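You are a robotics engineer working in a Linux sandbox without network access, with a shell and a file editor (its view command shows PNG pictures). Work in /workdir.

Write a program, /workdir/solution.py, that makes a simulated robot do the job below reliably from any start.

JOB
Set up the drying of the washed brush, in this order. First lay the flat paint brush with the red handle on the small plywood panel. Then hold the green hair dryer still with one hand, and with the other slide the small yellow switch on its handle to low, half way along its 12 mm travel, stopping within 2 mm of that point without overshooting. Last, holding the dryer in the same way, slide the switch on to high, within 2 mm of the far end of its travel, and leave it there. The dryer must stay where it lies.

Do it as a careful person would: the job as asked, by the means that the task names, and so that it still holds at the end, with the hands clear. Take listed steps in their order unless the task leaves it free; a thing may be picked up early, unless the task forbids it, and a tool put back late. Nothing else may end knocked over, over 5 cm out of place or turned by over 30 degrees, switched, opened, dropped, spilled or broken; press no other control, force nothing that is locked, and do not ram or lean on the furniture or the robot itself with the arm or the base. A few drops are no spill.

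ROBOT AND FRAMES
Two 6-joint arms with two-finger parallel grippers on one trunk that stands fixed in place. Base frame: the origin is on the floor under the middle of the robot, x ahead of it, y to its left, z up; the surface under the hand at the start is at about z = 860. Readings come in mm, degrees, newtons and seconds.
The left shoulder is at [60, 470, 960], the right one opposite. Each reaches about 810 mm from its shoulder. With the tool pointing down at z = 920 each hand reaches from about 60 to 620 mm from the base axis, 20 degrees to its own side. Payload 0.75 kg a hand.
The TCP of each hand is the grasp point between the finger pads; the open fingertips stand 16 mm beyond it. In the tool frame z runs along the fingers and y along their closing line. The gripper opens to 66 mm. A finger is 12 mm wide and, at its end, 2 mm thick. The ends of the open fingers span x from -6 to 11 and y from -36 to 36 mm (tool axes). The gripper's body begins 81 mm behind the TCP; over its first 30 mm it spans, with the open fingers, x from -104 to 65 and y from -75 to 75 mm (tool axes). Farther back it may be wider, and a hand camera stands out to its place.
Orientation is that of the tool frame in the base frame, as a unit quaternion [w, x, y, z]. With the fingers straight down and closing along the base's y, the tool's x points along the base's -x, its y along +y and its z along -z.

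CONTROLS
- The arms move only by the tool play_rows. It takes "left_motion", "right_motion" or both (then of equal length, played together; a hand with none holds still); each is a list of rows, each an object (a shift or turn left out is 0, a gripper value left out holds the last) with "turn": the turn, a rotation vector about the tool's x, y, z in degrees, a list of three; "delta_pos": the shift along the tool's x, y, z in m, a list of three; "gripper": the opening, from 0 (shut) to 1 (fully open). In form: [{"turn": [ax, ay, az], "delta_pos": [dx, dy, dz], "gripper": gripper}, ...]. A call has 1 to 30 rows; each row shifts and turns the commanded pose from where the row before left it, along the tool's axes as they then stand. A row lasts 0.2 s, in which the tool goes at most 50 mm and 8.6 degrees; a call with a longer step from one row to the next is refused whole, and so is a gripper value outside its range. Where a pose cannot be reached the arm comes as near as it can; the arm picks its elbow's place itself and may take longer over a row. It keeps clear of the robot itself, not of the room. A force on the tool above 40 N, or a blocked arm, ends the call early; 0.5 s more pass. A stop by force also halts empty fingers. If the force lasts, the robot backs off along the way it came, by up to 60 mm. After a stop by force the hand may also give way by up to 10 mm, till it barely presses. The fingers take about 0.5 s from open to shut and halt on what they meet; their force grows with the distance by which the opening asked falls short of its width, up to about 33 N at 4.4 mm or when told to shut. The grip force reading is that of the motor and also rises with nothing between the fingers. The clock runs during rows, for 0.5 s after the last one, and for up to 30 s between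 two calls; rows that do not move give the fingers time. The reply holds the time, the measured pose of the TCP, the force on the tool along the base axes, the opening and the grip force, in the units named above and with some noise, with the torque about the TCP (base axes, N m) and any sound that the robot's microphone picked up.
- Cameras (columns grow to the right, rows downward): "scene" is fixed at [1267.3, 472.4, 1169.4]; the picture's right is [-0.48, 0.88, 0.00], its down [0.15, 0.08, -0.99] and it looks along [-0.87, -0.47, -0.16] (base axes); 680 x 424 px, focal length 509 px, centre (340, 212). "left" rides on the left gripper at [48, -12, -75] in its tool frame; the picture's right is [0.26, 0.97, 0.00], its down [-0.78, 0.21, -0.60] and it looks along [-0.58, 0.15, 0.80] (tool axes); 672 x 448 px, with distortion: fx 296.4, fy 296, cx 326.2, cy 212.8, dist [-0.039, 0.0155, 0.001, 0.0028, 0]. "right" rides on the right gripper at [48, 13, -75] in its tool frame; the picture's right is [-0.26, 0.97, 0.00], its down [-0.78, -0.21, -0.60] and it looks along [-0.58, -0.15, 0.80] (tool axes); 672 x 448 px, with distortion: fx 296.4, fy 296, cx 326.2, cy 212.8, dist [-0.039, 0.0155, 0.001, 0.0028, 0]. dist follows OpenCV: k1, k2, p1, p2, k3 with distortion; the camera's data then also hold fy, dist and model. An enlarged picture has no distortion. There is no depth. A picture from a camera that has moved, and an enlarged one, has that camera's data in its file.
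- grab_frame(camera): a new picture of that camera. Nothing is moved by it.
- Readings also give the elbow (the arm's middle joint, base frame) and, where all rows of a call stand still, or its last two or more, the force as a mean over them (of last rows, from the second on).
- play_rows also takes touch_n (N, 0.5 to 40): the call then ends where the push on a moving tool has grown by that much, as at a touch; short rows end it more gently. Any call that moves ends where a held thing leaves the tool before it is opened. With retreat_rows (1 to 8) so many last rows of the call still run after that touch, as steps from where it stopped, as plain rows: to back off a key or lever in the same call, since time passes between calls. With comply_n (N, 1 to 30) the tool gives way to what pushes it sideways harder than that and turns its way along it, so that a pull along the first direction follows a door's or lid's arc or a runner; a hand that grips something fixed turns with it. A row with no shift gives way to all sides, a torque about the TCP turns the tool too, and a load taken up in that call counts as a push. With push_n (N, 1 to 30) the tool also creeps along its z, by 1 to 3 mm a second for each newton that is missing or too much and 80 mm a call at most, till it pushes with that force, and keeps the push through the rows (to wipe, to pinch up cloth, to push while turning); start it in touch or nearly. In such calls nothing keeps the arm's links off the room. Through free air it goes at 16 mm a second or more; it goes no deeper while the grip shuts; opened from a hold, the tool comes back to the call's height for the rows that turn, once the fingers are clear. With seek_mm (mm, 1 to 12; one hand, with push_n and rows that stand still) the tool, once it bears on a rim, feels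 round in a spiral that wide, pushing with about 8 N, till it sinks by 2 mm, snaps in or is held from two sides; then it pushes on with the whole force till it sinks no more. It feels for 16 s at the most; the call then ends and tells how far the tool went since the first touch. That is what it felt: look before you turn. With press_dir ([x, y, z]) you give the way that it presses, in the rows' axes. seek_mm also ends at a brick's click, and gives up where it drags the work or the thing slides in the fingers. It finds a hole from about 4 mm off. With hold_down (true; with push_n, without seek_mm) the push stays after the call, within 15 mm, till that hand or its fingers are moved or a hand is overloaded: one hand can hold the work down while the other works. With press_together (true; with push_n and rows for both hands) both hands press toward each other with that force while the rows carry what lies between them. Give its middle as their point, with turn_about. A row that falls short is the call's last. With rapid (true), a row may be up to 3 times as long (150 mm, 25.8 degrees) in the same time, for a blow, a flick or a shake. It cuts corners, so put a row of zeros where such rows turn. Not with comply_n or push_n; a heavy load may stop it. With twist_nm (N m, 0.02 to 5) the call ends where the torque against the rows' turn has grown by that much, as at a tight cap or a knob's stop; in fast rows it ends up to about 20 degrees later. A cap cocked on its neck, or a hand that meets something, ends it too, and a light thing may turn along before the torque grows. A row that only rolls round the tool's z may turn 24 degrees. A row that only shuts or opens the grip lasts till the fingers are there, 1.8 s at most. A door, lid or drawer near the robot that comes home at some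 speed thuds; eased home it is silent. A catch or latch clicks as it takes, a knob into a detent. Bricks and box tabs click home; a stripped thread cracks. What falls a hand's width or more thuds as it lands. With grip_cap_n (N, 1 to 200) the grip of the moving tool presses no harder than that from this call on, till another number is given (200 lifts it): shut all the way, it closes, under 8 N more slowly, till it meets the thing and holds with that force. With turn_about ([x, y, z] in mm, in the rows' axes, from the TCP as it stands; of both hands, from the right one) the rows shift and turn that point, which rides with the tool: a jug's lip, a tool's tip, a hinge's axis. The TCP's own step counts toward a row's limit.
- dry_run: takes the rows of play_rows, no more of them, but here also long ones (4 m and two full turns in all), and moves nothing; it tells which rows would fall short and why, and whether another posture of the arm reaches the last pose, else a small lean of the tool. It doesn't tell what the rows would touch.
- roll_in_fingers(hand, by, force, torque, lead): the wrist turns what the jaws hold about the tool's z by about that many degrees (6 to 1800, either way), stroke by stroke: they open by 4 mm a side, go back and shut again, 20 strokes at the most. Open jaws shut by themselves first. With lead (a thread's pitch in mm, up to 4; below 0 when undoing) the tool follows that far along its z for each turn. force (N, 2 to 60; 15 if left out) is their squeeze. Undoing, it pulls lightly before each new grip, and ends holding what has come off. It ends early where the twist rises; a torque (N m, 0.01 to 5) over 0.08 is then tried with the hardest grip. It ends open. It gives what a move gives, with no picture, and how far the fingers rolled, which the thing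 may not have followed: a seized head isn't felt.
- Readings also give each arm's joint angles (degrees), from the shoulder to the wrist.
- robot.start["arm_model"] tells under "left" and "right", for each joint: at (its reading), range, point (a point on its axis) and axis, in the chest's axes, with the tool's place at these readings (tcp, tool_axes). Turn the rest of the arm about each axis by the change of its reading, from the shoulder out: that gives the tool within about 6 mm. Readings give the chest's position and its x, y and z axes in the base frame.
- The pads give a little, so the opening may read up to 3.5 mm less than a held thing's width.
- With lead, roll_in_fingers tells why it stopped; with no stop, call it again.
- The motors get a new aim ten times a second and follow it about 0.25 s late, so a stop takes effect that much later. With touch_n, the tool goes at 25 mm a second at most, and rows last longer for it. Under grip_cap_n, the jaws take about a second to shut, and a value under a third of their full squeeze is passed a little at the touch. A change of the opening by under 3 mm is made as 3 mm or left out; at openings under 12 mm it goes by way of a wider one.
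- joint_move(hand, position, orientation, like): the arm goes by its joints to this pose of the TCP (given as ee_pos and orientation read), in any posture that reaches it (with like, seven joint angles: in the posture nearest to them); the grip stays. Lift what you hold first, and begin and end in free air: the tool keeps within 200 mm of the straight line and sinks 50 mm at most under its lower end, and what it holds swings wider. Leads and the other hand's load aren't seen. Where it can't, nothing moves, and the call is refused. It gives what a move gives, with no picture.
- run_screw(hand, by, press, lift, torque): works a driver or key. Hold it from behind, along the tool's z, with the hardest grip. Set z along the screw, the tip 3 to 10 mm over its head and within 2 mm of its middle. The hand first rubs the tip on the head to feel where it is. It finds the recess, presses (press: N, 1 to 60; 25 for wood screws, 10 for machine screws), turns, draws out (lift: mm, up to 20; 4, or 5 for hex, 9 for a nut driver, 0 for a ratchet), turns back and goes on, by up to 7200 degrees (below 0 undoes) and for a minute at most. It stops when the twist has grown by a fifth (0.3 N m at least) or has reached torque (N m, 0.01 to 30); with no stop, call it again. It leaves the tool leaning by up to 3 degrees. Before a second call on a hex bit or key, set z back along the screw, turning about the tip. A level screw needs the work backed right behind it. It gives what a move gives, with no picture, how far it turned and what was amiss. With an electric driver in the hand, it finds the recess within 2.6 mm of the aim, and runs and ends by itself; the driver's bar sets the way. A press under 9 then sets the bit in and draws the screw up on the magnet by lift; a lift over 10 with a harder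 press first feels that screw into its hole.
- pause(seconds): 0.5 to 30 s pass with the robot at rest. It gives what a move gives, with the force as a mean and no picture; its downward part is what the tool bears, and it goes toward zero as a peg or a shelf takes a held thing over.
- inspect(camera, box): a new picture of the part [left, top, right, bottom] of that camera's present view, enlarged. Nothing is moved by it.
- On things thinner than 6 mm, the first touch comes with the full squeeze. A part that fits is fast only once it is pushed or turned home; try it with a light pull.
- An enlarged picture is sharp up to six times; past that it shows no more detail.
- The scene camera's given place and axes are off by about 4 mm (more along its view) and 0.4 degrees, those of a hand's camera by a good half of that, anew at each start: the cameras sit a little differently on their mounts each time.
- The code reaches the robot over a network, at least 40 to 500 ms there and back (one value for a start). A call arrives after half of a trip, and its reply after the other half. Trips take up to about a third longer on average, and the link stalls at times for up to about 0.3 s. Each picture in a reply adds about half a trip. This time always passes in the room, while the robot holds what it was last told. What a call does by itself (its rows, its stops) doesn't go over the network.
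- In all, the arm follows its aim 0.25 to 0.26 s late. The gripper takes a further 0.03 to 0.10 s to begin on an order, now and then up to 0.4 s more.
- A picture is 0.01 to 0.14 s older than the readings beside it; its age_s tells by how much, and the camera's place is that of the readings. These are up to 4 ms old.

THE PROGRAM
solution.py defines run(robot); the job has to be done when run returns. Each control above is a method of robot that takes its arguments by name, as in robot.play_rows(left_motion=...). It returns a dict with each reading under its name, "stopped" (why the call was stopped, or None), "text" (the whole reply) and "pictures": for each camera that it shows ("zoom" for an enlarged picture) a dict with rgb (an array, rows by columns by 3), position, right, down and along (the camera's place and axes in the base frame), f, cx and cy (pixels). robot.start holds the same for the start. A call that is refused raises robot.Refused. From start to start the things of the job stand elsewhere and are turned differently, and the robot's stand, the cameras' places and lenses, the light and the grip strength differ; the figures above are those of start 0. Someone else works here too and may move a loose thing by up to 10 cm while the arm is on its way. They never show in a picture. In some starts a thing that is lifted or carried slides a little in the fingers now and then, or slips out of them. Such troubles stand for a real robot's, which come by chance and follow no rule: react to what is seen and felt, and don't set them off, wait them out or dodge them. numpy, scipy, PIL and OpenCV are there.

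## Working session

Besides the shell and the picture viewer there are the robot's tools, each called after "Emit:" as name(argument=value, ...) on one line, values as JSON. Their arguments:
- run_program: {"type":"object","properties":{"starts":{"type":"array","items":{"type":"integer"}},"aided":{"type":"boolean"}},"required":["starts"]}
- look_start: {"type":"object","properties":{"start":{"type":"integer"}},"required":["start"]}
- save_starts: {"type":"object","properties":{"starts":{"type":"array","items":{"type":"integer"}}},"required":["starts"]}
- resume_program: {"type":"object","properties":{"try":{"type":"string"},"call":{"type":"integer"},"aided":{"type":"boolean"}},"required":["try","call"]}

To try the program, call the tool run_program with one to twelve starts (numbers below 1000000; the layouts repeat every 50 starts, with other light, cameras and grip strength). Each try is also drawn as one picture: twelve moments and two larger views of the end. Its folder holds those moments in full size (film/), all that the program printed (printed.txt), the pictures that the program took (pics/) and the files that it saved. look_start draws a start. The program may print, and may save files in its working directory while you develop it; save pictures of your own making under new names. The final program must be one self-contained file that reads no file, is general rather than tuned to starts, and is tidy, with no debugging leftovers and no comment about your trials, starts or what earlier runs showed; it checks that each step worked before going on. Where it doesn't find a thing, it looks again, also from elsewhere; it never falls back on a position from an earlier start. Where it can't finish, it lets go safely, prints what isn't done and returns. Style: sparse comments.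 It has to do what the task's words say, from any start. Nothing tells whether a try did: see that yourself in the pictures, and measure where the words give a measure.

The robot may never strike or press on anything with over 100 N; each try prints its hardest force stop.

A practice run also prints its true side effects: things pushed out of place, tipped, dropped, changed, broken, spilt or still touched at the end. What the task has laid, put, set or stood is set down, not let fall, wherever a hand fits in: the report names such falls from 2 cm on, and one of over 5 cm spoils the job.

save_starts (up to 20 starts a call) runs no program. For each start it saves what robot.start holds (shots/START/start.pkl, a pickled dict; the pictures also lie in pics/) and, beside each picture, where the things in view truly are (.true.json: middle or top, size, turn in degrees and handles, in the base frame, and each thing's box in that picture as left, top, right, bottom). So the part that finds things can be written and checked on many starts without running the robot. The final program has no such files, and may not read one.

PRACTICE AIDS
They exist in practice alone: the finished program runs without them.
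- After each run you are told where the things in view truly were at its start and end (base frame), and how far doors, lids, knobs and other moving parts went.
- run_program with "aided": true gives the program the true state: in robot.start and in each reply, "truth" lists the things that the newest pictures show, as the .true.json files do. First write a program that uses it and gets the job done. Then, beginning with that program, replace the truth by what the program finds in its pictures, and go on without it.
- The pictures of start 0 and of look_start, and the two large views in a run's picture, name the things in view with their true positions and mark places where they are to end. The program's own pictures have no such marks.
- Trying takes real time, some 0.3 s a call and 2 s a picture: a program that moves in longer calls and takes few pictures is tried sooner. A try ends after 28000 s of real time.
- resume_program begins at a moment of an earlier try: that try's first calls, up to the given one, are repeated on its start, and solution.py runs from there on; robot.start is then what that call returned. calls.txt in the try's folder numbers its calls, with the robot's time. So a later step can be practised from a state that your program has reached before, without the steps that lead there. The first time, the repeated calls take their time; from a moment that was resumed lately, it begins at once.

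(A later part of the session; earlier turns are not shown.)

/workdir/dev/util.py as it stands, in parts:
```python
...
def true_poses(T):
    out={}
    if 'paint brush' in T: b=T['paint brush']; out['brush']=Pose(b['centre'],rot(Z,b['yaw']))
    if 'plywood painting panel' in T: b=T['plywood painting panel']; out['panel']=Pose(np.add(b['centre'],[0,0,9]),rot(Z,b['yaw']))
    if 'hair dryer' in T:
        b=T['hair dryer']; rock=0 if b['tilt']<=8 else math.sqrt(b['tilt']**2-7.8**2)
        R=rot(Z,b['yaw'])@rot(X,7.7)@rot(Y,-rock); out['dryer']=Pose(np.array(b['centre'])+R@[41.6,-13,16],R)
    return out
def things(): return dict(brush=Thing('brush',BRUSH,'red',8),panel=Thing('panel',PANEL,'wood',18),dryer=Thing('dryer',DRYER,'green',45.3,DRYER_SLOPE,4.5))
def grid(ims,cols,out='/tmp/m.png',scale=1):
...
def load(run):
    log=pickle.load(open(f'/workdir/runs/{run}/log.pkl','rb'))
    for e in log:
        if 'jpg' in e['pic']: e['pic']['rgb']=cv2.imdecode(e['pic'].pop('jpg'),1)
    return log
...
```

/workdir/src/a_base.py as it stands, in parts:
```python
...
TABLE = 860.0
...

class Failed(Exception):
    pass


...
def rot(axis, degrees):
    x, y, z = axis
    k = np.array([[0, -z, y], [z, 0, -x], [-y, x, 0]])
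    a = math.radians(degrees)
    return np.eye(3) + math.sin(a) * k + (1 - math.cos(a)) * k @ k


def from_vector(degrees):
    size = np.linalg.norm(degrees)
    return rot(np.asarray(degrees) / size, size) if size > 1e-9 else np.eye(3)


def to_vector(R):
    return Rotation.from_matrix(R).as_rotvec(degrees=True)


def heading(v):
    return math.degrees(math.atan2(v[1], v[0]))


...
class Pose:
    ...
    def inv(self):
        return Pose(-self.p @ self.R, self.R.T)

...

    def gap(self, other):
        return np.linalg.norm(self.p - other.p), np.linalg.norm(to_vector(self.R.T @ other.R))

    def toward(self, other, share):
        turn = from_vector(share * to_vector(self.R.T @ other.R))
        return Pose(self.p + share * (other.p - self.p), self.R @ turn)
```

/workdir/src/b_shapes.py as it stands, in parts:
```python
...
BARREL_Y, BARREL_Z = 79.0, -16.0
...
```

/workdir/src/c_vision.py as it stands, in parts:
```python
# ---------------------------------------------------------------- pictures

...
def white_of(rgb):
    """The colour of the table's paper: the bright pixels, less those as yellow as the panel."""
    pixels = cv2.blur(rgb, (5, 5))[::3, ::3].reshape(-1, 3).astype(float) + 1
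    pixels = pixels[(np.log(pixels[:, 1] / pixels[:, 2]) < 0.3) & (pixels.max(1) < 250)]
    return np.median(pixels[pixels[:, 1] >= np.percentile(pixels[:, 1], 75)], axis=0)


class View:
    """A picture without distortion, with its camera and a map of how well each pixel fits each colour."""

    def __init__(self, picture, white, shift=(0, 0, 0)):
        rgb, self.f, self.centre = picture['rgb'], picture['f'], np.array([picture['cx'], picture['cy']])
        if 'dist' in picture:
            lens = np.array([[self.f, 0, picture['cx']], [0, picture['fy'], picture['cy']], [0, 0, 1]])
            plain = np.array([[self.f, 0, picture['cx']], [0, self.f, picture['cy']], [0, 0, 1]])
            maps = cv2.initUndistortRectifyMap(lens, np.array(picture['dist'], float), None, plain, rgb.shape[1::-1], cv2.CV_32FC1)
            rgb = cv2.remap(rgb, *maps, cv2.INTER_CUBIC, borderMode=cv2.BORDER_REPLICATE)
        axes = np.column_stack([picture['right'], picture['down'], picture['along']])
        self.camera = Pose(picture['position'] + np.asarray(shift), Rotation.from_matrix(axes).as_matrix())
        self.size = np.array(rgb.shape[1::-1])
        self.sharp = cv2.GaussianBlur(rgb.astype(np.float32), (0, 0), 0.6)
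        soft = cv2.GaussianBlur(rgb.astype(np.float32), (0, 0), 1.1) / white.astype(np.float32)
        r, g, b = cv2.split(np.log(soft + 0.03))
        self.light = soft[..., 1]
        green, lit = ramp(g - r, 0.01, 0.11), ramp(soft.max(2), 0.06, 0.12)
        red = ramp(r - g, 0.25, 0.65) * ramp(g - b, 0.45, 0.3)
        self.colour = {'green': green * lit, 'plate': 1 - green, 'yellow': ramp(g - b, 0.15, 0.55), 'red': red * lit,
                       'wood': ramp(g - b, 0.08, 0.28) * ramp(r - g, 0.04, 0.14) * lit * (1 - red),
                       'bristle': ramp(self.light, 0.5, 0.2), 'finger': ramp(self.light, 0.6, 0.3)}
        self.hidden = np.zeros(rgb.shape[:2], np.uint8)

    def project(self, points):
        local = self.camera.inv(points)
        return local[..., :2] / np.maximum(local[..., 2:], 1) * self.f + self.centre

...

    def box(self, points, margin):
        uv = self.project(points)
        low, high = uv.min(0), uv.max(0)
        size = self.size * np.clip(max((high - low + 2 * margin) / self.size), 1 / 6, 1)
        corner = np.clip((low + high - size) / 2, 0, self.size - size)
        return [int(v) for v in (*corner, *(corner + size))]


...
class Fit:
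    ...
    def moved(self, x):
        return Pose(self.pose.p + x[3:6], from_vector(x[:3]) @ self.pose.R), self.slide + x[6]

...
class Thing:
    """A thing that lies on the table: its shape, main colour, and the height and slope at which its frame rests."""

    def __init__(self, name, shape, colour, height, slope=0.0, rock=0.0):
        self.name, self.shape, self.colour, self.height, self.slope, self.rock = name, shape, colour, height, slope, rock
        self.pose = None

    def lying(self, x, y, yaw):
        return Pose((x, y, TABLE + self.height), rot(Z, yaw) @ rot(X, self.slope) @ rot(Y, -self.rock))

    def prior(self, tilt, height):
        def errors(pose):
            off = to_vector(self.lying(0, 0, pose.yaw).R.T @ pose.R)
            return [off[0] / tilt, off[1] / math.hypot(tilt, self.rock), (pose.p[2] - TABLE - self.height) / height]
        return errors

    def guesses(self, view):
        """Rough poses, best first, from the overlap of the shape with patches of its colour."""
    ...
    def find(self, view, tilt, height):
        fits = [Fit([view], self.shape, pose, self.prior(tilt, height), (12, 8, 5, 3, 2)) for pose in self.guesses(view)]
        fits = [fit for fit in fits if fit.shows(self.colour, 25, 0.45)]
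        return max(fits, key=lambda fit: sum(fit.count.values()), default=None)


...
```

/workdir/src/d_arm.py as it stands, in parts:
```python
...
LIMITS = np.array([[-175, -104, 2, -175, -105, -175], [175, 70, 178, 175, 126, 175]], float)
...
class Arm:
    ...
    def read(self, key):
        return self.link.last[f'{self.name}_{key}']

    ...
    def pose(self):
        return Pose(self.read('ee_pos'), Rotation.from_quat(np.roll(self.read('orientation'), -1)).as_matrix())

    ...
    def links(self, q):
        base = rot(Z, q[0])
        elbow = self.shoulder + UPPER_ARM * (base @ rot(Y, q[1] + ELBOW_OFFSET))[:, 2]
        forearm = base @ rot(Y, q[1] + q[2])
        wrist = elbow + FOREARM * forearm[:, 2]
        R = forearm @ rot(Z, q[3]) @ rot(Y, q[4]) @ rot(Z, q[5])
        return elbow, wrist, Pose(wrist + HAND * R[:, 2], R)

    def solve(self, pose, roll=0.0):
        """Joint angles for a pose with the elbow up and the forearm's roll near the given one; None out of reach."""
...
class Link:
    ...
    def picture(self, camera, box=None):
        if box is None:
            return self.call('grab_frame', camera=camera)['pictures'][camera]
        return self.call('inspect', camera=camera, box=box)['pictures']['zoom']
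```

View /tmp/m.png

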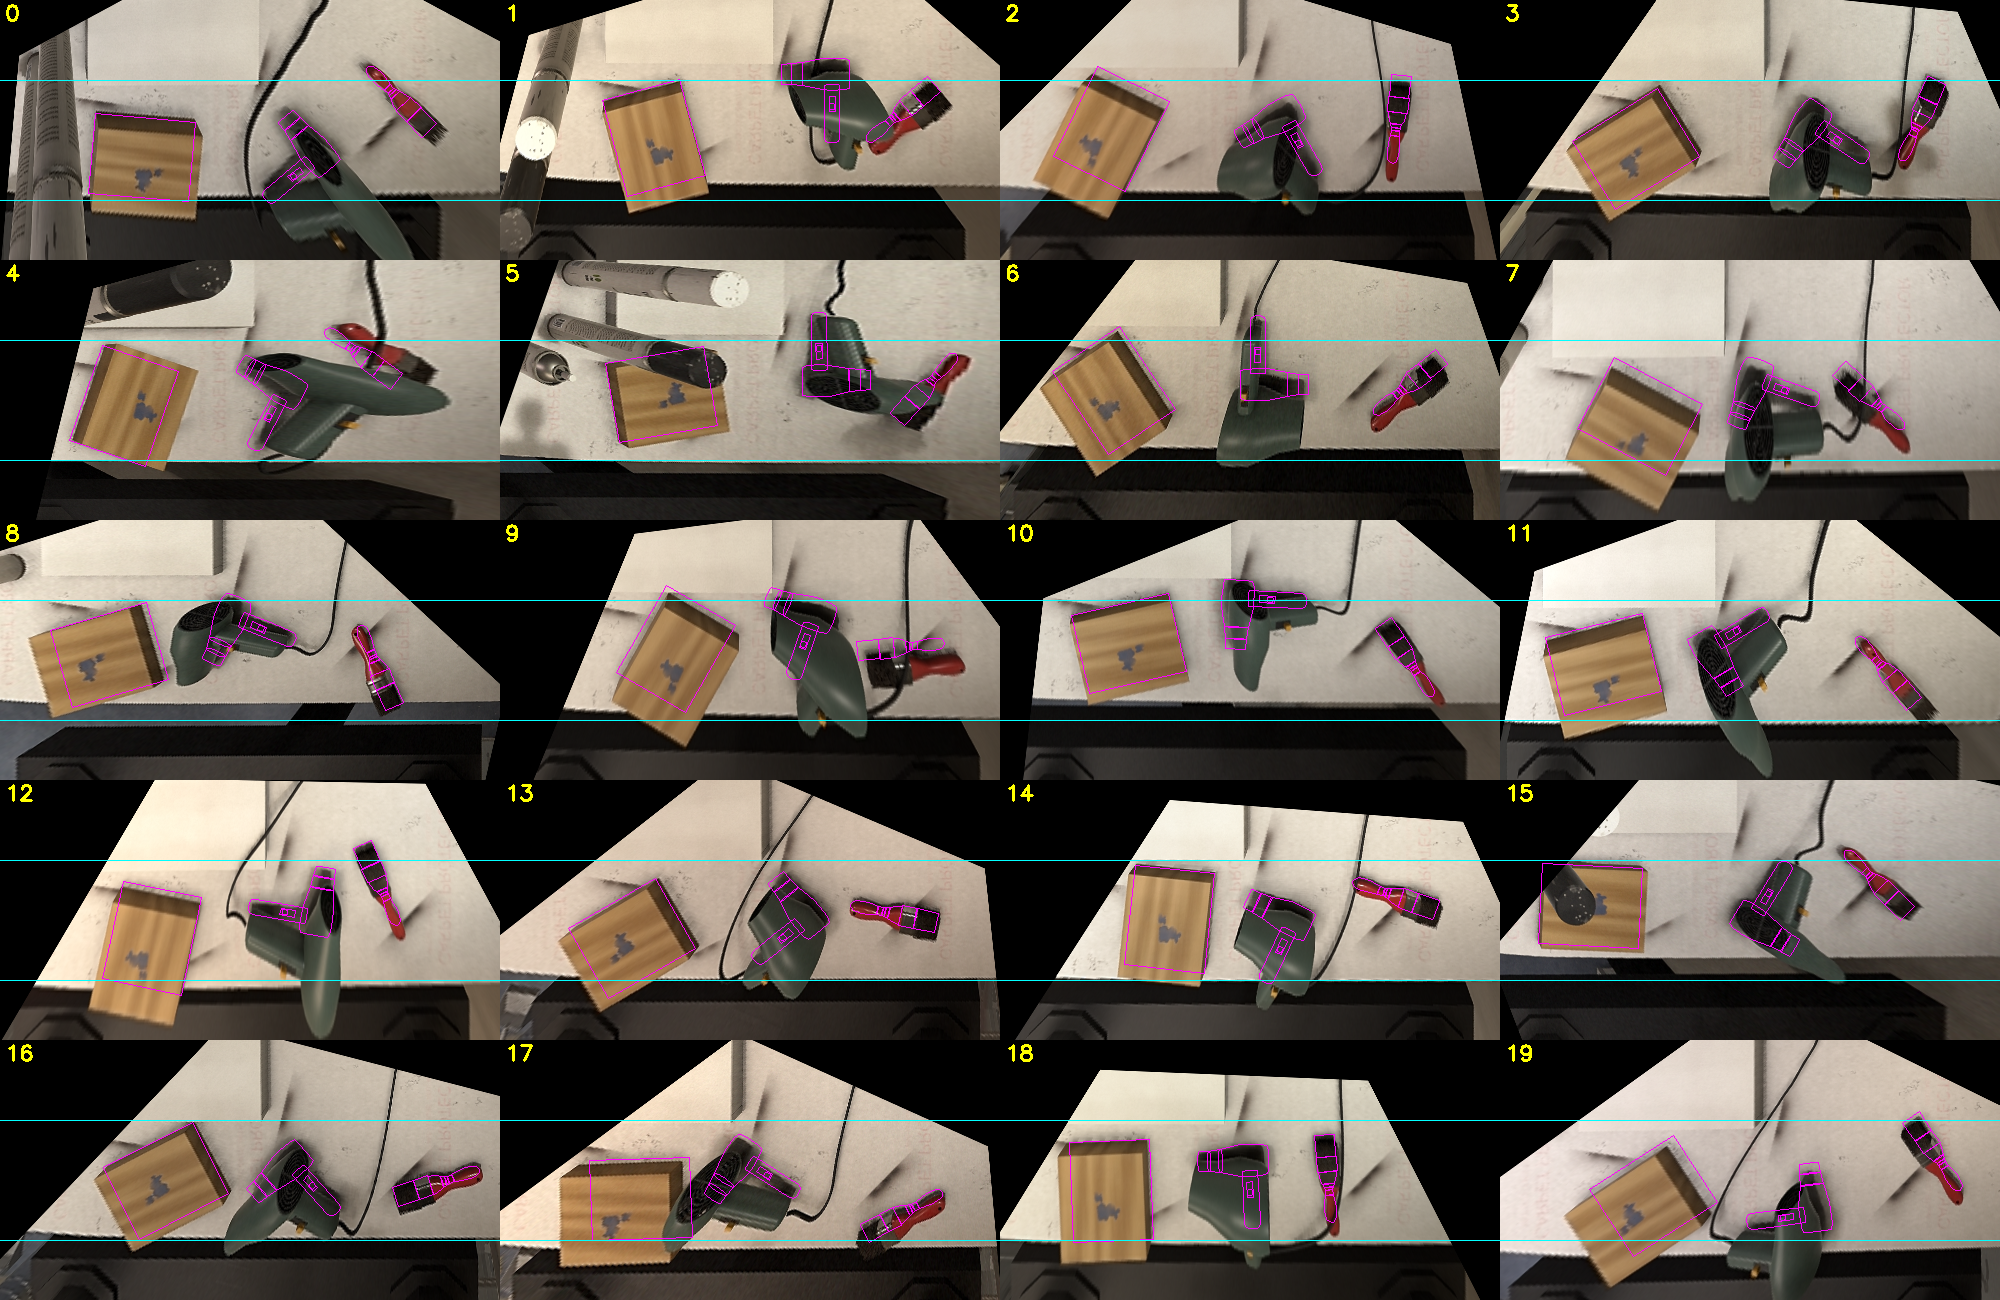

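```bash
cd /workdir; cat > /tmp/err.py <<'E'
exec(open('/workdir/dev/util.py').read()); exec(open('/workdir/src/d_arm.py').read())
from scipy.optimize import least_squares
class A(Arm):
    def __init__(s,name): s.side=1 if name=='left' else -1; s.shoulder=np.array([60,470*s.side,960.])
for st in (14,19):
    E=pickle.load(open(f'runs/008_start{st}/err.pkl','rb'))
    for name in ('right','left'):
        a=A(name); D=[e for e in E if e[0]==name]
        fk=np.array([a.links(e[1])[2].gap(Pose(e[3],e[4])) for e in D]); print(st,name,len(D),'fk',fk.max(0))
        def tw(P,e): return np.r_[e[5]-P.p, to_vector(e[6]@P.R.T)]
        raw=np.array([tw(Pose(e[3],e[4]),e) for e in D]); print(' raw rms',np.sqrt((raw**2).mean(0)),'const sd',raw.std(0))
        W=np.r_[1,1,1,3,3,3]
        def res(x,k):
            out=[]
            for e in D:
                q=e[1]+x[:6]
                if k>=1: q=q+x[6:12]*np.sign(np.round(e[2]-e[1],1))
                P=a.links(q)[2]
                out.append(tw(P,e)*W)
            return np.r_[np.concatenate(out),x*0.1]
        for k,n in ((0,6),(1,12)):
            r=least_squares(res,np.zeros(n),args=(k,),diff_step=None,x_scale=1); R=r.fun[:-n].reshape(-1,6)/W
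            print(' model',k,r.x,'rms',np.sqrt((R**2).mean(0)))
        for e in D:
            print('   ',e[1],a.solve(Pose(e[5],e[6]),e[1][3])-e[1],'lag',e[1]-e[2])
E
python3 /tmp/err.py
```

```text
14 right 9 fk [1.02 0.2 ]
 raw rms [4.1  4.42 6.82 4.44 4.08 4.01] const sd [4.03 2.85 6.49 0.41 0.99 0.76]
 model 0 [ 1.82  0.96 -0.6  -4.97  0.79 -2.8 ] rms [1.89 1.77 1.49 0.44 0.5  0.22]
 model 1 [ 1.86  1.02 -0.68 -4.96  0.83 -2.8   0.09  0.01  0.12  0.02 -0.07 -0.01] rms [1.81 1.55 1.33 0.46 0.5  0.27]
    [ 75.2 -15.4 117.4 -49.9  59.5 -64.8] [ 0.73  0.57 -0.28 -4.43 -0.14 -3.71] lag [ 0.53  1.07 -0.52 -0.28  1.08  0.56]
    [ 74.3  11.6  84.3 -33.5  75.9 106. ] [ 1.92  1.36 -0.52 -5.67  0.86 -2.26] lag [ 0.39 -0.42  0.52 -0.41  0.01 -0.03]
    [ 48.6  21.9  51.5   2.4 102.4  24.1] [ 2.23  2.19 -3.19 -5.42  2.53 -2.4 ] lag [ 0.26 -0.59  0.6  -0.22 -0.13  0.42]
    [ 77.7  22.5  70.2 -34.8  91.6  71. ] [ 1.78  1.44 -0.88 -5.39  1.   -2.76] lag [ 0.08  1.65 -0.71 -0.05  0.43 -0.4 ]
    [ 28.   18.5  57.8  18.  102.1 -62.7] [ 1.28  0.91 -0.49 -4.25  0.55 -3.37] lag [ 0.03  0.93  1.32  0.02 -0.68  0.1 ]
    [ 51.9  -5.5 106.2  -1.8  48.3  69.2] [ 2.08  0.91 -0.45 -5.62  0.66 -2.09] lag [-0.01  1.12 -0.1   0.11 -0.04 -0.2 ]
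    [  7.5 -13.9 126.7  69.8  56.2 103.5] [ 1.92  0.64  0.28 -3.85  0.11 -3.86] lag [-0.12  0.63 -0.05  0.32  0.11 -0.56]
    [ 48.7  15.4  60.6  -1.6  85.5 165.9] [ 2.84  0.73 -0.35 -6.4   0.38 -1.75] lag [-0.   -0.94  0.95  0.04 -0.23  0.13]
    [54.6  1.9 78.7 -2.  82.4 51.4] [ 2.39  1.27 -1.11 -5.59  1.38 -2.14] lag [ 0.18  1.    0.   -0.26 -0.1   0.53]
14 left 9 fk [0.9  0.15]
 raw rms [6.05 3.02 6.68 2.84 1.16 1.61] const sd [4.41 2.43 5.58 0.89 0.99 1.09]
 model 0 [ 0.36 -1.64  2.06 -2.46 -2.12  0.05] rms [2.75 3.74 2.16 0.63 0.65 0.61]
 model 1 [ 0.32 -1.76  2.31 -2.47 -2.3  -0.04 -0.11  0.03 -0.03 -0.24  0.21 -0.53] rms [2.64 3.73 1.76 0.57 0.61 0.65]
    [-26.4  54.3  24.  -59.1 103.5  -8.4] [ 0.97 -4.8   9.44 -2.14 -3.92  5.02] lag [ 0.22 -1.57  2.03  0.17 -0.86  1.16]
    [-73.7   4.4 100.8  47.7  45.5  44.3] [-0.83 -0.95  1.73 -0.02 -1.13 -3.25] lag [ 0.17  0.91 -0.01  0.26  0.14 -0.51]
    [-39.   38.6  43.3 -30.6  81.5 111. ] [ 0.73 -4.53  7.5  -3.3  -5.2   1.97] lag [ 0.05 -0.22 -0.23  0.09  0.23 -0.4 ]
    [-62.5  29.5  46.2   7.   86.7  10.4] [-0.41 -3.17  5.11 -1.43 -4.24 -1.19] lag [ 0.1   0.76  0.97 -0.12 -0.73  0.22]
    [-81.6  17.   97.4  73.2  51.7  72.4] [-0.08 -1.05  1.34 -2.42 -1.02 -0.79] lag [ 0.16  0.99  0.13  0.29  0.06 -0.72]
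    [-76.3  20.1  68.3  37.4  72.3  59. ] [-0.59 -1.23  1.78 -1.49 -1.3  -1.42] lag [-0.41 -0.93  0.85  0.39 -0.08  0.03]
    [-38.4  16.4  74.6 -38.   71.2 -15.2] [ 0.56 -2.45  3.06 -2.65 -2.76  0.63] lag [ 0.02  1.03  0.09 -0.13  0.18  0.38]
    [-50.6  14.3  86.  -20.3  48.1   5.9] [ 0.16 -2.41  3.84 -2.72 -4.49  0.08] lag [ 0.34  0.91 -0.03 -0.65  0.43  0.21]
    [-23.1  26.8  82.8 -73.4  76.6 -39.3] [ 1.04 -2.16  3.23 -3.11 -1.92  1.9 ] lag [ 0.   -0.73  0.9  -0.3  -0.09  1.01]
19 right 9 fk [0.93 0.2 ]
 raw rms [ 3.73 12.1   4.26  1.44  2.96  1.7 ] const sd [3.67 5.03 4.13 1.21 0.5  1.68]
 model 0 [-1.91 -0.   -0.26  2.66  2.89 -1.88] rms [2.21 2.56 1.39 0.53 0.44 0.24]
 model 1 [-1.84 -0.02 -0.26  2.55  2.87 -1.9   0.15 -0.07 -0.02  0.16  0.02  0.01] rms [2.1  2.57 1.33 0.48 0.45 0.25]
    [ 58.9  31.6  42.  -16.4 106.5 164.1] [-1.49  1.98 -3.36  1.49  4.53 -2.25] lag [ 0.1   0.14 -0.29 -0.01  0.48 -0.39]
    [ 32.2 -21.2 119.   22.2  45.2 166.3] [-2.31  1.02 -1.52  3.    3.71 -2.22] lag [ 0.33  0.95 -0.21 -0.33  0.3   0.15]
    [ 36.7  20.4  49.3  17.7 110.   51.8] [-1.55  1.03 -2.31  2.5   4.16 -1.34] lag [-0.12 -0.28  0.1   0.17 -0.11  0.18]
    [ 78.4 -24.2 125.  -50.1  62.6 -63.3] [-3.49 -1.02  0.18  3.4   1.88 -3.45] lag [ 0.09  1.15 -0.08 -0.57  0.35  0.89]
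    [ 76.4   2.5  96.5 -34.3  74.4 109.8] [-1.53 -0.59  1.03  1.94  1.91 -0.96] lag [ 0.33 -0.38  0.42 -0.55 -0.04  0.11]
    [47.1  9.8 69.5  2.5 96.4 22.2] [-2.16  0.19 -0.87  3.01  3.6  -2.26] lag [ 0.08 -0.71  0.71 -0.17 -0.29  0.09]
    [ 80.   11.4  84.1 -34.7  89.3  75.7] [-1.45 -1.31  2.    2.12  1.37 -0.84] lag [ 0.11  0.21 -0.99 -0.1   0.55 -0.13]
    [ 24.2   9.3  70.6  17.9  99.6 -67.7] [-1.59  0.43 -0.94  2.28  3.4  -1.67] lag [-0.1   1.07  0.67 -0.03 -0.38 -0.15]
    [ 50.8 -14.8 115.3  -1.3  48.7  67.9] [-2.19 -0.21  0.26  3.4   2.31 -2.65] lag [ 0.02  1.17 -0.54 -0.19  0.58 -0.02]
19 left 9 fk [1.15 0.18]
 raw rms [1.95 4.4  2.68 1.42 1.37 0.78] const sd [1.47 0.9  2.33 0.39 0.24 0.32]
 model 0 [ 0.63 -0.73  0.79 -1.52 -0.12 -0.44] rms [1.34 1.11 1.33 0.63 0.14 0.36]
 model 1 [ 0.63 -0.66  0.69 -1.55 -0.12 -0.44 -0.03  0.09  0.04  0.18 -0.08  0.04] rms [1.13 1.06 1.16 0.66 0.16 0.33]
    [-40.2   4.  107.5 -77.3  36.5 -88.5] [ 1.23 -0.03  0.89 -3.72  1.24  2.09] lag [ 0.47 -0.99  0.18 -1.11  0.59  1.36]
    [-31.6  55.5  22.1 -59.3 100.2 -12.7] [ 0.78 -0.13 -0.18 -1.54  0.48 -0.1 ] lag [-0.1   0.74 -2.   -0.68  0.46 -1.51]
    [-79.3  11.1  92.2  48.4  51.   41.6] [ 0.65 -1.08  1.19 -1.39 -0.66 -0.67] lag [-0.03  1.25 -0.32  0.31  0.45 -0.38]
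    [-44.3  41.6  37.8 -29.   81.3 105.3] [ 0.84 -2.91  5.62 -2.65 -3.03  1.51] lag [ 0.01  0.04 -0.69 -0.02  0.63 -0.38]
    [-67.3  42.6  19.6   8.6  99.6   7.5] [ 0.74 -3.38  5.73 -1.78 -2.85 -0.91] lag [ 0.09  1.01 -2.51 -0.11  1.38  0.33]
    [-85.9  24.7  86.1  70.1  57.   75.3] [ 0.5  -1.02  1.43 -0.9  -0.45 -1.52] lag [-0.05  1.92 -0.85  0.25  0.62 -0.47]
    [-80.5  29.3  53.8  38.1  79.1  58.6] [ 0.49 -1.63  2.46 -1.54 -1.27 -1.33] lag [-0.39 -0.51  0.37  0.74  0.   -0.18]
    [-44.6  19.   71.  -35.8  68.3 -21.3] [ 0.93 -0.66  1.05 -2.04 -0.25  0.41] lag [ 0.01  1.67 -0.53 -0.08  0.18  0.22]
    [-56.8  18.5  80.2 -15.5  47.8  -2.7] [ 0.87 -0.78  0.87 -2.02 -0.2   0.15] lag [ 0.17  1.42 -0.28 -0.65  0.13  0.05]
```

```bash
cd /workdir; cp -r src src_v1; python3 - <<'E'
import re
s=open('src/a_base.py').read()
s=s.replace('''    def gap(self, other):
''','''    def twist(self, other):
        """The shift and the turn, along the base axes, that lead to the other pose."""
        return np.r_[other.p - self.p, to_vector(other.R @ self.R.T)]

    def twisted(self, by):
        return Pose(self.p + by[:3], from_vector(by[3:]) @ self.R)

    def gap(self, other):
''')
s=s.replace('''    def toward(self, other, share):
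        turn = from_vector(share * to_vector(self.R.T @ other.R))
        return Pose(self.p + share * (other.p - self.p), self.R @ turn)

''','')
s=s.replace('''class Failed(Exception):
    pass
''','''class Failed(Exception):
    """A step didn't work; it may be tried again."""
''')
open('src/a_base.py','w').write(s)
s=open('src/b_shapes.py').read()
s=s.rstrip('\n')+'''


# For keeping clear, things and arms are sets of balls: rows of x, y, z, radius.
DRYER_BALLS = np.array([(x, BARREL_Y, BARREL_Z, r) for x, r in ((15, 43), (-15, 41), (-45, 36), (-72, 31), (-92, 29), (-110, 29))]
                       + [(0, y, BARREL_Z, 19) for y in range(-78, 50, 18)], float)
BRUSH_BALLS = np.array([(x, 0, 0, 12) for x in range(-100, -10, 20)] + [(x, y, 0, 12) for x in range(0, 110, 25) for y in (-15, 15)], float)
HAND_BALLS = np.array([(0, y, -88, 24) for y in (-56, -28, 0, 28, 56)] + [
    (30, 0, -112, 26), (0, 0, -122, 38), (-52, 0, -130, 28), (-88, 0, -122, 28), (0, 0, -165, 38), (0, 0, -200, 40)], float)


def moved_balls(pose, balls):
    return np.c_[pose(balls[:, :3]), balls[:, 3]]


def ball_gaps(balls, others):
    return (np.linalg.norm(balls[:, None, :3] - others[:, :3], axis=2) - others[:, 3]).min(1) - balls[:, 3]


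def box_gaps(balls, pose, low, high):
    local = pose.inv(balls[:, :3])
    return np.linalg.norm(local - np.clip(local, low, high), axis=1) - balls[:, 3]


'''
open('src/b_shapes.py','w').write(s)
E
cat > /tmp/plan1.py <<'E'
exec(open('/workdir/dev/util.py').read()); exec(open('/workdir/src/d_arm.py').read())
class A(Arm):
    def __init__(s,name): s.name=name; s.side=1 if name=='left' else -1; s.shoulder=np.array([60,470*s.side,960.])
    def balls(s,q,w):
        e,wr,T=s.links(q)
        f=[(x,k*(w/2+y),z,r) for x,y,z,r in ((3.5,1.5,11,6),(3,5,-3,9),(2,9,-22,14),(2,15,-50,22)) for k in (1,-1)]
        return np.vstack([moved_balls(T,np.vstack([f,(54,-12*s.side,-84,21),HAND_BALLS])),[(*(wr+(e-wr)*t),38) for t in np.linspace(.2,1,5)]])
L,R=A('left'),A('right')
DOWN=rot(X,180)
def ok(a,T):
    q=a.solve(T)
    if q is None or (q<LIMITS[0]+[5,3,26,5,5,8]).any() or (q>LIMITS[1]-[5,3,5,5,5,8]).any() or abs(q[4])<10: return None
    return q
def room(b,D,P,w=0):
    g=np.minimum(b[:,2]-b[:,3]-TABLE,box_gaps(b,P,(-125,-100,-18),(125,100,17)))
    return min(g[4:].min(),ball_gaps(b[8:],moved_balls(D,DRYER_BALLS)).min())
def holds(a,D):
    for yaw,lean,roll in itertools.product((0,180),range(-15,65,10),range(-20,21,10)):
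        Rr=rot(Y,roll)@rot(X,lean)@rot(Z,90+yaw)@DOWN
        yield 'handle',Pose(np.array([0,-72,-16])-Rr@[3.7,0,5],Rr),60
    for yaw,lean,roll in itertools.product((0,180),range(-50,75,10),range(-60,61,15)):
        Rr=rot(X,roll)@rot(Y,-lean)@rot(Z,yaw)@DOWN
        yield 'nozzle',Pose(np.array([-108,79,-16])-Rr@[3.7,0,3],Rr),66
    for pt in ((-12,79,24),(-50,79,18),(0,-75,0)):
        p=D(pt); h=heading(p-a.shoulder)
        for dh,lean,yaw in itertools.product((-60,-30,0,30,60),(20,35,50,60,70),(0,90,180,270)):
            Rr=rot(Z,h+dh)@rot(Y,-lean)@rot(Z,yaw)@DOWN
            yield 'press%d'%pt[0],D.inv@Pose(p-Rr@[3.7,0,16],Rr),0
def slides():
    for yaw,fw,side in itertools.product(range(-105,106,15),(-30,-20,-10,0,10,20),(-30,-15,0,15,30)):
        Rr=rot(X,-fw)@rot(Y,side)@rot(Z,90+yaw)@DOWN
        yield (yaw,fw,side),Pose(np.array([0,-7,2])-Rr@[3.7,0,16],Rr)
for st in range(20):
    T={x['name']:x for x in json.load(open(f'shots/{st}/pics/000_scene.true.json'))['things']}; tp=true_poses(T); D,P=tp['dryer'],tp['panel']
    res={}
    for h,s in ((L,R),(R,L)):
        S=[]
        for tag,G in slides():
            q=ok(s,D@G)
            if q is None: continue
            b=s.balls(q,0)
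            if room(b,D,P)>10: S.append((tag,b))
        if not S: continue
        SB=np.array([b for _,b in S])
        for kind,G,w in holds(h,D):
            q=ok(h,D@G)
            if q is None: continue
            b=h.balls(q,w)
            if room(b,D,P)<8: continue
            g=ball_gaps(SB.reshape(-1,4),b).reshape(len(S),-1).min(1)
            k=(kind,h.name[0])
            if g.max()>res.get(k,(-99,))[0]: res[k]=(round(g.max()),)
    print(st,{f'{k[0]}{k[1]}':v[0] for k,v in sorted(res.items()) if v[0]>15},flush=True)
E
time python3 /tmp/plan1.py
```

```text
0 {'handlel': 60, 'handler': 22, 'nozzler': 113, 'press-12l': 33, 'press-12r': 83, 'press-50l': 60, 'press-50r': 94, 'press0l': 61, 'press0r': 44}
1 {}
2 {'handler': 51, 'nozzlel': 113, 'press-12l': 83, 'press-12r': 58, 'press-50l': 95, 'press-50r': 26, 'press0l': 58, 'press0r': 59}
3 {'nozzlel': 113, 'press-12l': 83, 'press-50l': 96}
4 {'handlel': 60, 'handler': 40, 'nozzlel': 113, 'press-12l': 46, 'press-12r': 82, 'press-50l': 72, 'press-50r': 92, 'press0l': 61, 'press0r': 56}
5 {}
6 {'press-12l': 47, 'press-50l': 40}
7 {'handler': 60, 'nozzlel': 113, 'press-12l': 84, 'press-50l': 96, 'press0l': 20, 'press0r': 61}
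8 {'handler': 60, 'nozzlel': 113, 'press-12l': 84, 'press-50l': 96, 'press0l': 31, 'press0r': 61}
9 {'handlel': 60, 'press-12r': 81, 'press-50l': 50, 'press-50r': 80, 'press0l': 60, 'press0r': 42}
10 {'nozzlel': 105, 'press-12l': 84, 'press-50l': 95}
11 {'nozzlel': 99, 'press-12l': 84, 'press-50l': 94}
12 {'handlel': 59, 'nozzler': 114, 'press-12r': 84, 'press-50r': 96, 'press0l': 60}
13 {'handlel': 59, 'handler': 22, 'nozzler': 114, 'press-12l': 26, 'press-12r': 83, 'press-50l': 52, 'press-50r': 94, 'press0l': 61, 'press0r': 43}
14 {'handlel': 60, 'handler': 40, 'nozzlel': 113, 'nozzler': 83, 'press-12l': 64, 'press-12r': 82, 'press-50l': 91, 'press-50r': 92, 'press0l': 61, 'press0r': 57}
15 {'nozzlel': 72, 'press-12l': 84, 'press-50l': 91}
16 {'nozzlel': 117, 'press-12l': 83, 'press-50l': 96, 'press0l': 49}
17 {'handler': 60, 'nozzlel': 110, 'press-12l': 84, 'press-12r': 28, 'press-50l': 96, 'press0l': 46, 'press0r': 61}
18 {'handlel': 60, 'handler': 60, 'nozzlel': 112, 'press-12l': 83, 'press-12r': 80, 'press-50l': 95, 'press-50r': 72, 'press0l': 60, 'press0r': 61}
19 {'handlel': 59, 'nozzler': 114, 'press-12l': 24, 'press-12r': 84, 'press-50l': 21, 'press-50r': 96, 'press0l': 61, 'press0r': 38}
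real	0m27.046s
user	0m24.732s
sys	0m2.150s
```

```bash
cd /workdir; python3 - <<'E'
s=open('src/c_vision.py').read()
s=s.replace("def __init__(self, picture, white, shift=(0, 0, 0)):","def __init__(self, picture, white, correction=Pose()):")
s=s.replace("self.camera = Pose(picture['position'] + np.asarray(shift), Rotation.from_matrix(axes).as_matrix())","self.camera = correction @ Pose(picture['position'], Rotation.from_matrix(axes).as_matrix())")
s=s.replace('''    def box(self, points, margin):
''','''    def hide_balls(self, balls):
        for (u, v), depth, r in zip(self.project(balls[:, :3]), self.camera.inv(balls[:, :3])[:, 2], balls[:, 3]):
            if depth > r + 10:
                cv2.circle(self.hidden, (int(u), int(v)), int(self.f * (r + 3) / depth), 1, -1)

    def box(self, points, margin):
''')
s=s.replace('''        return Pose(self.pose.p + x[3:6], from_vector(x[:3]) @ self.pose.R), self.slide + x[6]''','''        return self.pose.twisted(x[:6]), self.slide + x[6]''')
s=s.replace('''    """A thing that lies on the table: its shape, main colour, and the height and slope at which its frame rests."""

    def __init__(self, name, shape, colour, height, slope=0.0, rock=0.0):
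        self.name, self.shape, self.colour, self.height, self.slope, self.rock = name, shape, colour, height, slope, rock
        self.pose = None

    def lying(self, x, y, yaw):
        return Pose((x, y, TABLE + self.height), rot(Z, yaw) @ rot(X, self.slope) @ rot(Y, -self.rock))
''','''    """A thing that lies on the table: its shape, main colour, and the height, slope and rocks at which it rests."""

    def __init__(self, name, shape, colour, height, slope=0.0, rocks=(0.0,)):
        self.name, self.shape, self.colour, self.height, self.slope, self.rocks = name, shape, colour, height, slope, rocks
        self.middle = np.vstack([points[[0, -1]] for _, _, points in shape]).mean(0)
        self.pose = None

    def lying(self, x, y, yaw, rock=None):
        rock = np.mean(self.rocks) if rock is None else rock
        return Pose((x, y, TABLE + self.height), rot(Z, yaw) @ rot(X, self.slope) @ rot(Y, -rock))

    def resting(self, pose):
        """The pose of rest that is nearest to the given one."""
        y_axis = heading(pose.R[:, 1]) - 90
        return min((self.lying(*pose.p[:2], y_axis, rock) for rock in self.rocks), key=lambda rest: rest.gap(pose)[1])
''')
s=s.replace("off[1] / math.hypot(tilt, self.rock)","off[1] / math.hypot(tilt, np.std(self.rocks))")
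s=s.replace("        self.middle = np.vstack([points[[0, -1]] for _, _, points in shape]).mean(0)\n","        corners = np.vstack([points for _, _, points in shape])\n        self.middle = (corners.min(0) + corners.max(0)) / 2\n")
open('src/c_vision.py','w').write(s)
s=open('dev/util.py').read()
s=s.replace("DRYER_SLOPE,4.5","DRYER_SLOPE,(0.8,8.5)")
open('dev/util.py','w').write(s)
E
cat > /tmp/sc.py <<'E'
exec(open('/workdir/dev/util.py').read())
for s in range(20):
    d=pickle.load(open(f'shots/{s}/start.pkl','rb')); pic=d['pictures']['scene']
    v=View(pic,white_of(pic['rgb']))
    T={x['name']:x for x in json.load(open(f'shots/{s}/pics/000_scene.true.json'))['things']}; tp=true_poses(T)
    th=things(); f=th['dryer'].find(v,1,6)
    rock=lambda P: math.degrees(math.asin(P.R[2,0]))
    print(s,T['hair dryer']['tilt'],'rock %.1f -> %.1f'%(rock(f.pose),rock(th['dryer'].resting(f.pose))),f.pose.p-tp['dryer'].p)
E
python3 /tmp/sc.py
```

```text
0 8 rock 1.4 -> 0.8 [ 9.82  5.32 -2.11]
1 8 rock -0.4 -> 0.8 [-0.54  1.34  1.82]
2 12 rock 8.4 -> 8.4 [-5.12  4.41  6.8 ]
3 11 rock 9.0 -> 8.4 [ 1.13  2.37 -3.34]
4 12 rock 9.0 -> 8.4 [6.   2.11 6.41]
5 8 rock 0.0 -> 0.8 [-3.63  0.8  -1.19]
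6 8 rock -0.1 -> 0.8 [-5.57  5.05  3.46]
7 12 rock 7.7 -> 8.4 [-16.27   2.78   1.37]
8 12 rock 8.5 -> 8.4 [ 8.42 -1.07  8.65]
9 12 rock 9.4 -> 8.4 [ 5.85 -8.79 12.18]
10 8 rock 0.2 -> 0.8 [4.01 0.64 1.65]
11 8 rock 0.1 -> 0.8 [ 5.54 -0.17  4.14]
12 8 rock 1.6 -> 0.8 [2.2  0.45 3.74]
13 8 rock -0.1 -> 0.8 [ 4.16 -6.75 -1.08]
14 8 rock -0.2 -> 0.8 [ 8.29 -2.    1.48]
15 8 rock -0.1 -> 0.8 [ 7.23  4.65 -2.86]
16 8 rock 0.4 -> 0.8 [ 4.64 -2.83 -1.77]
17 12 rock 8.1 -> 8.4 [14.64 -1.71 11.03]
18 12 rock 8.3 -> 8.4 [11.47  4.26  4.39]
19 8 rock 1.5 -> 0.8 [-1.   -4.59 11.86]
```

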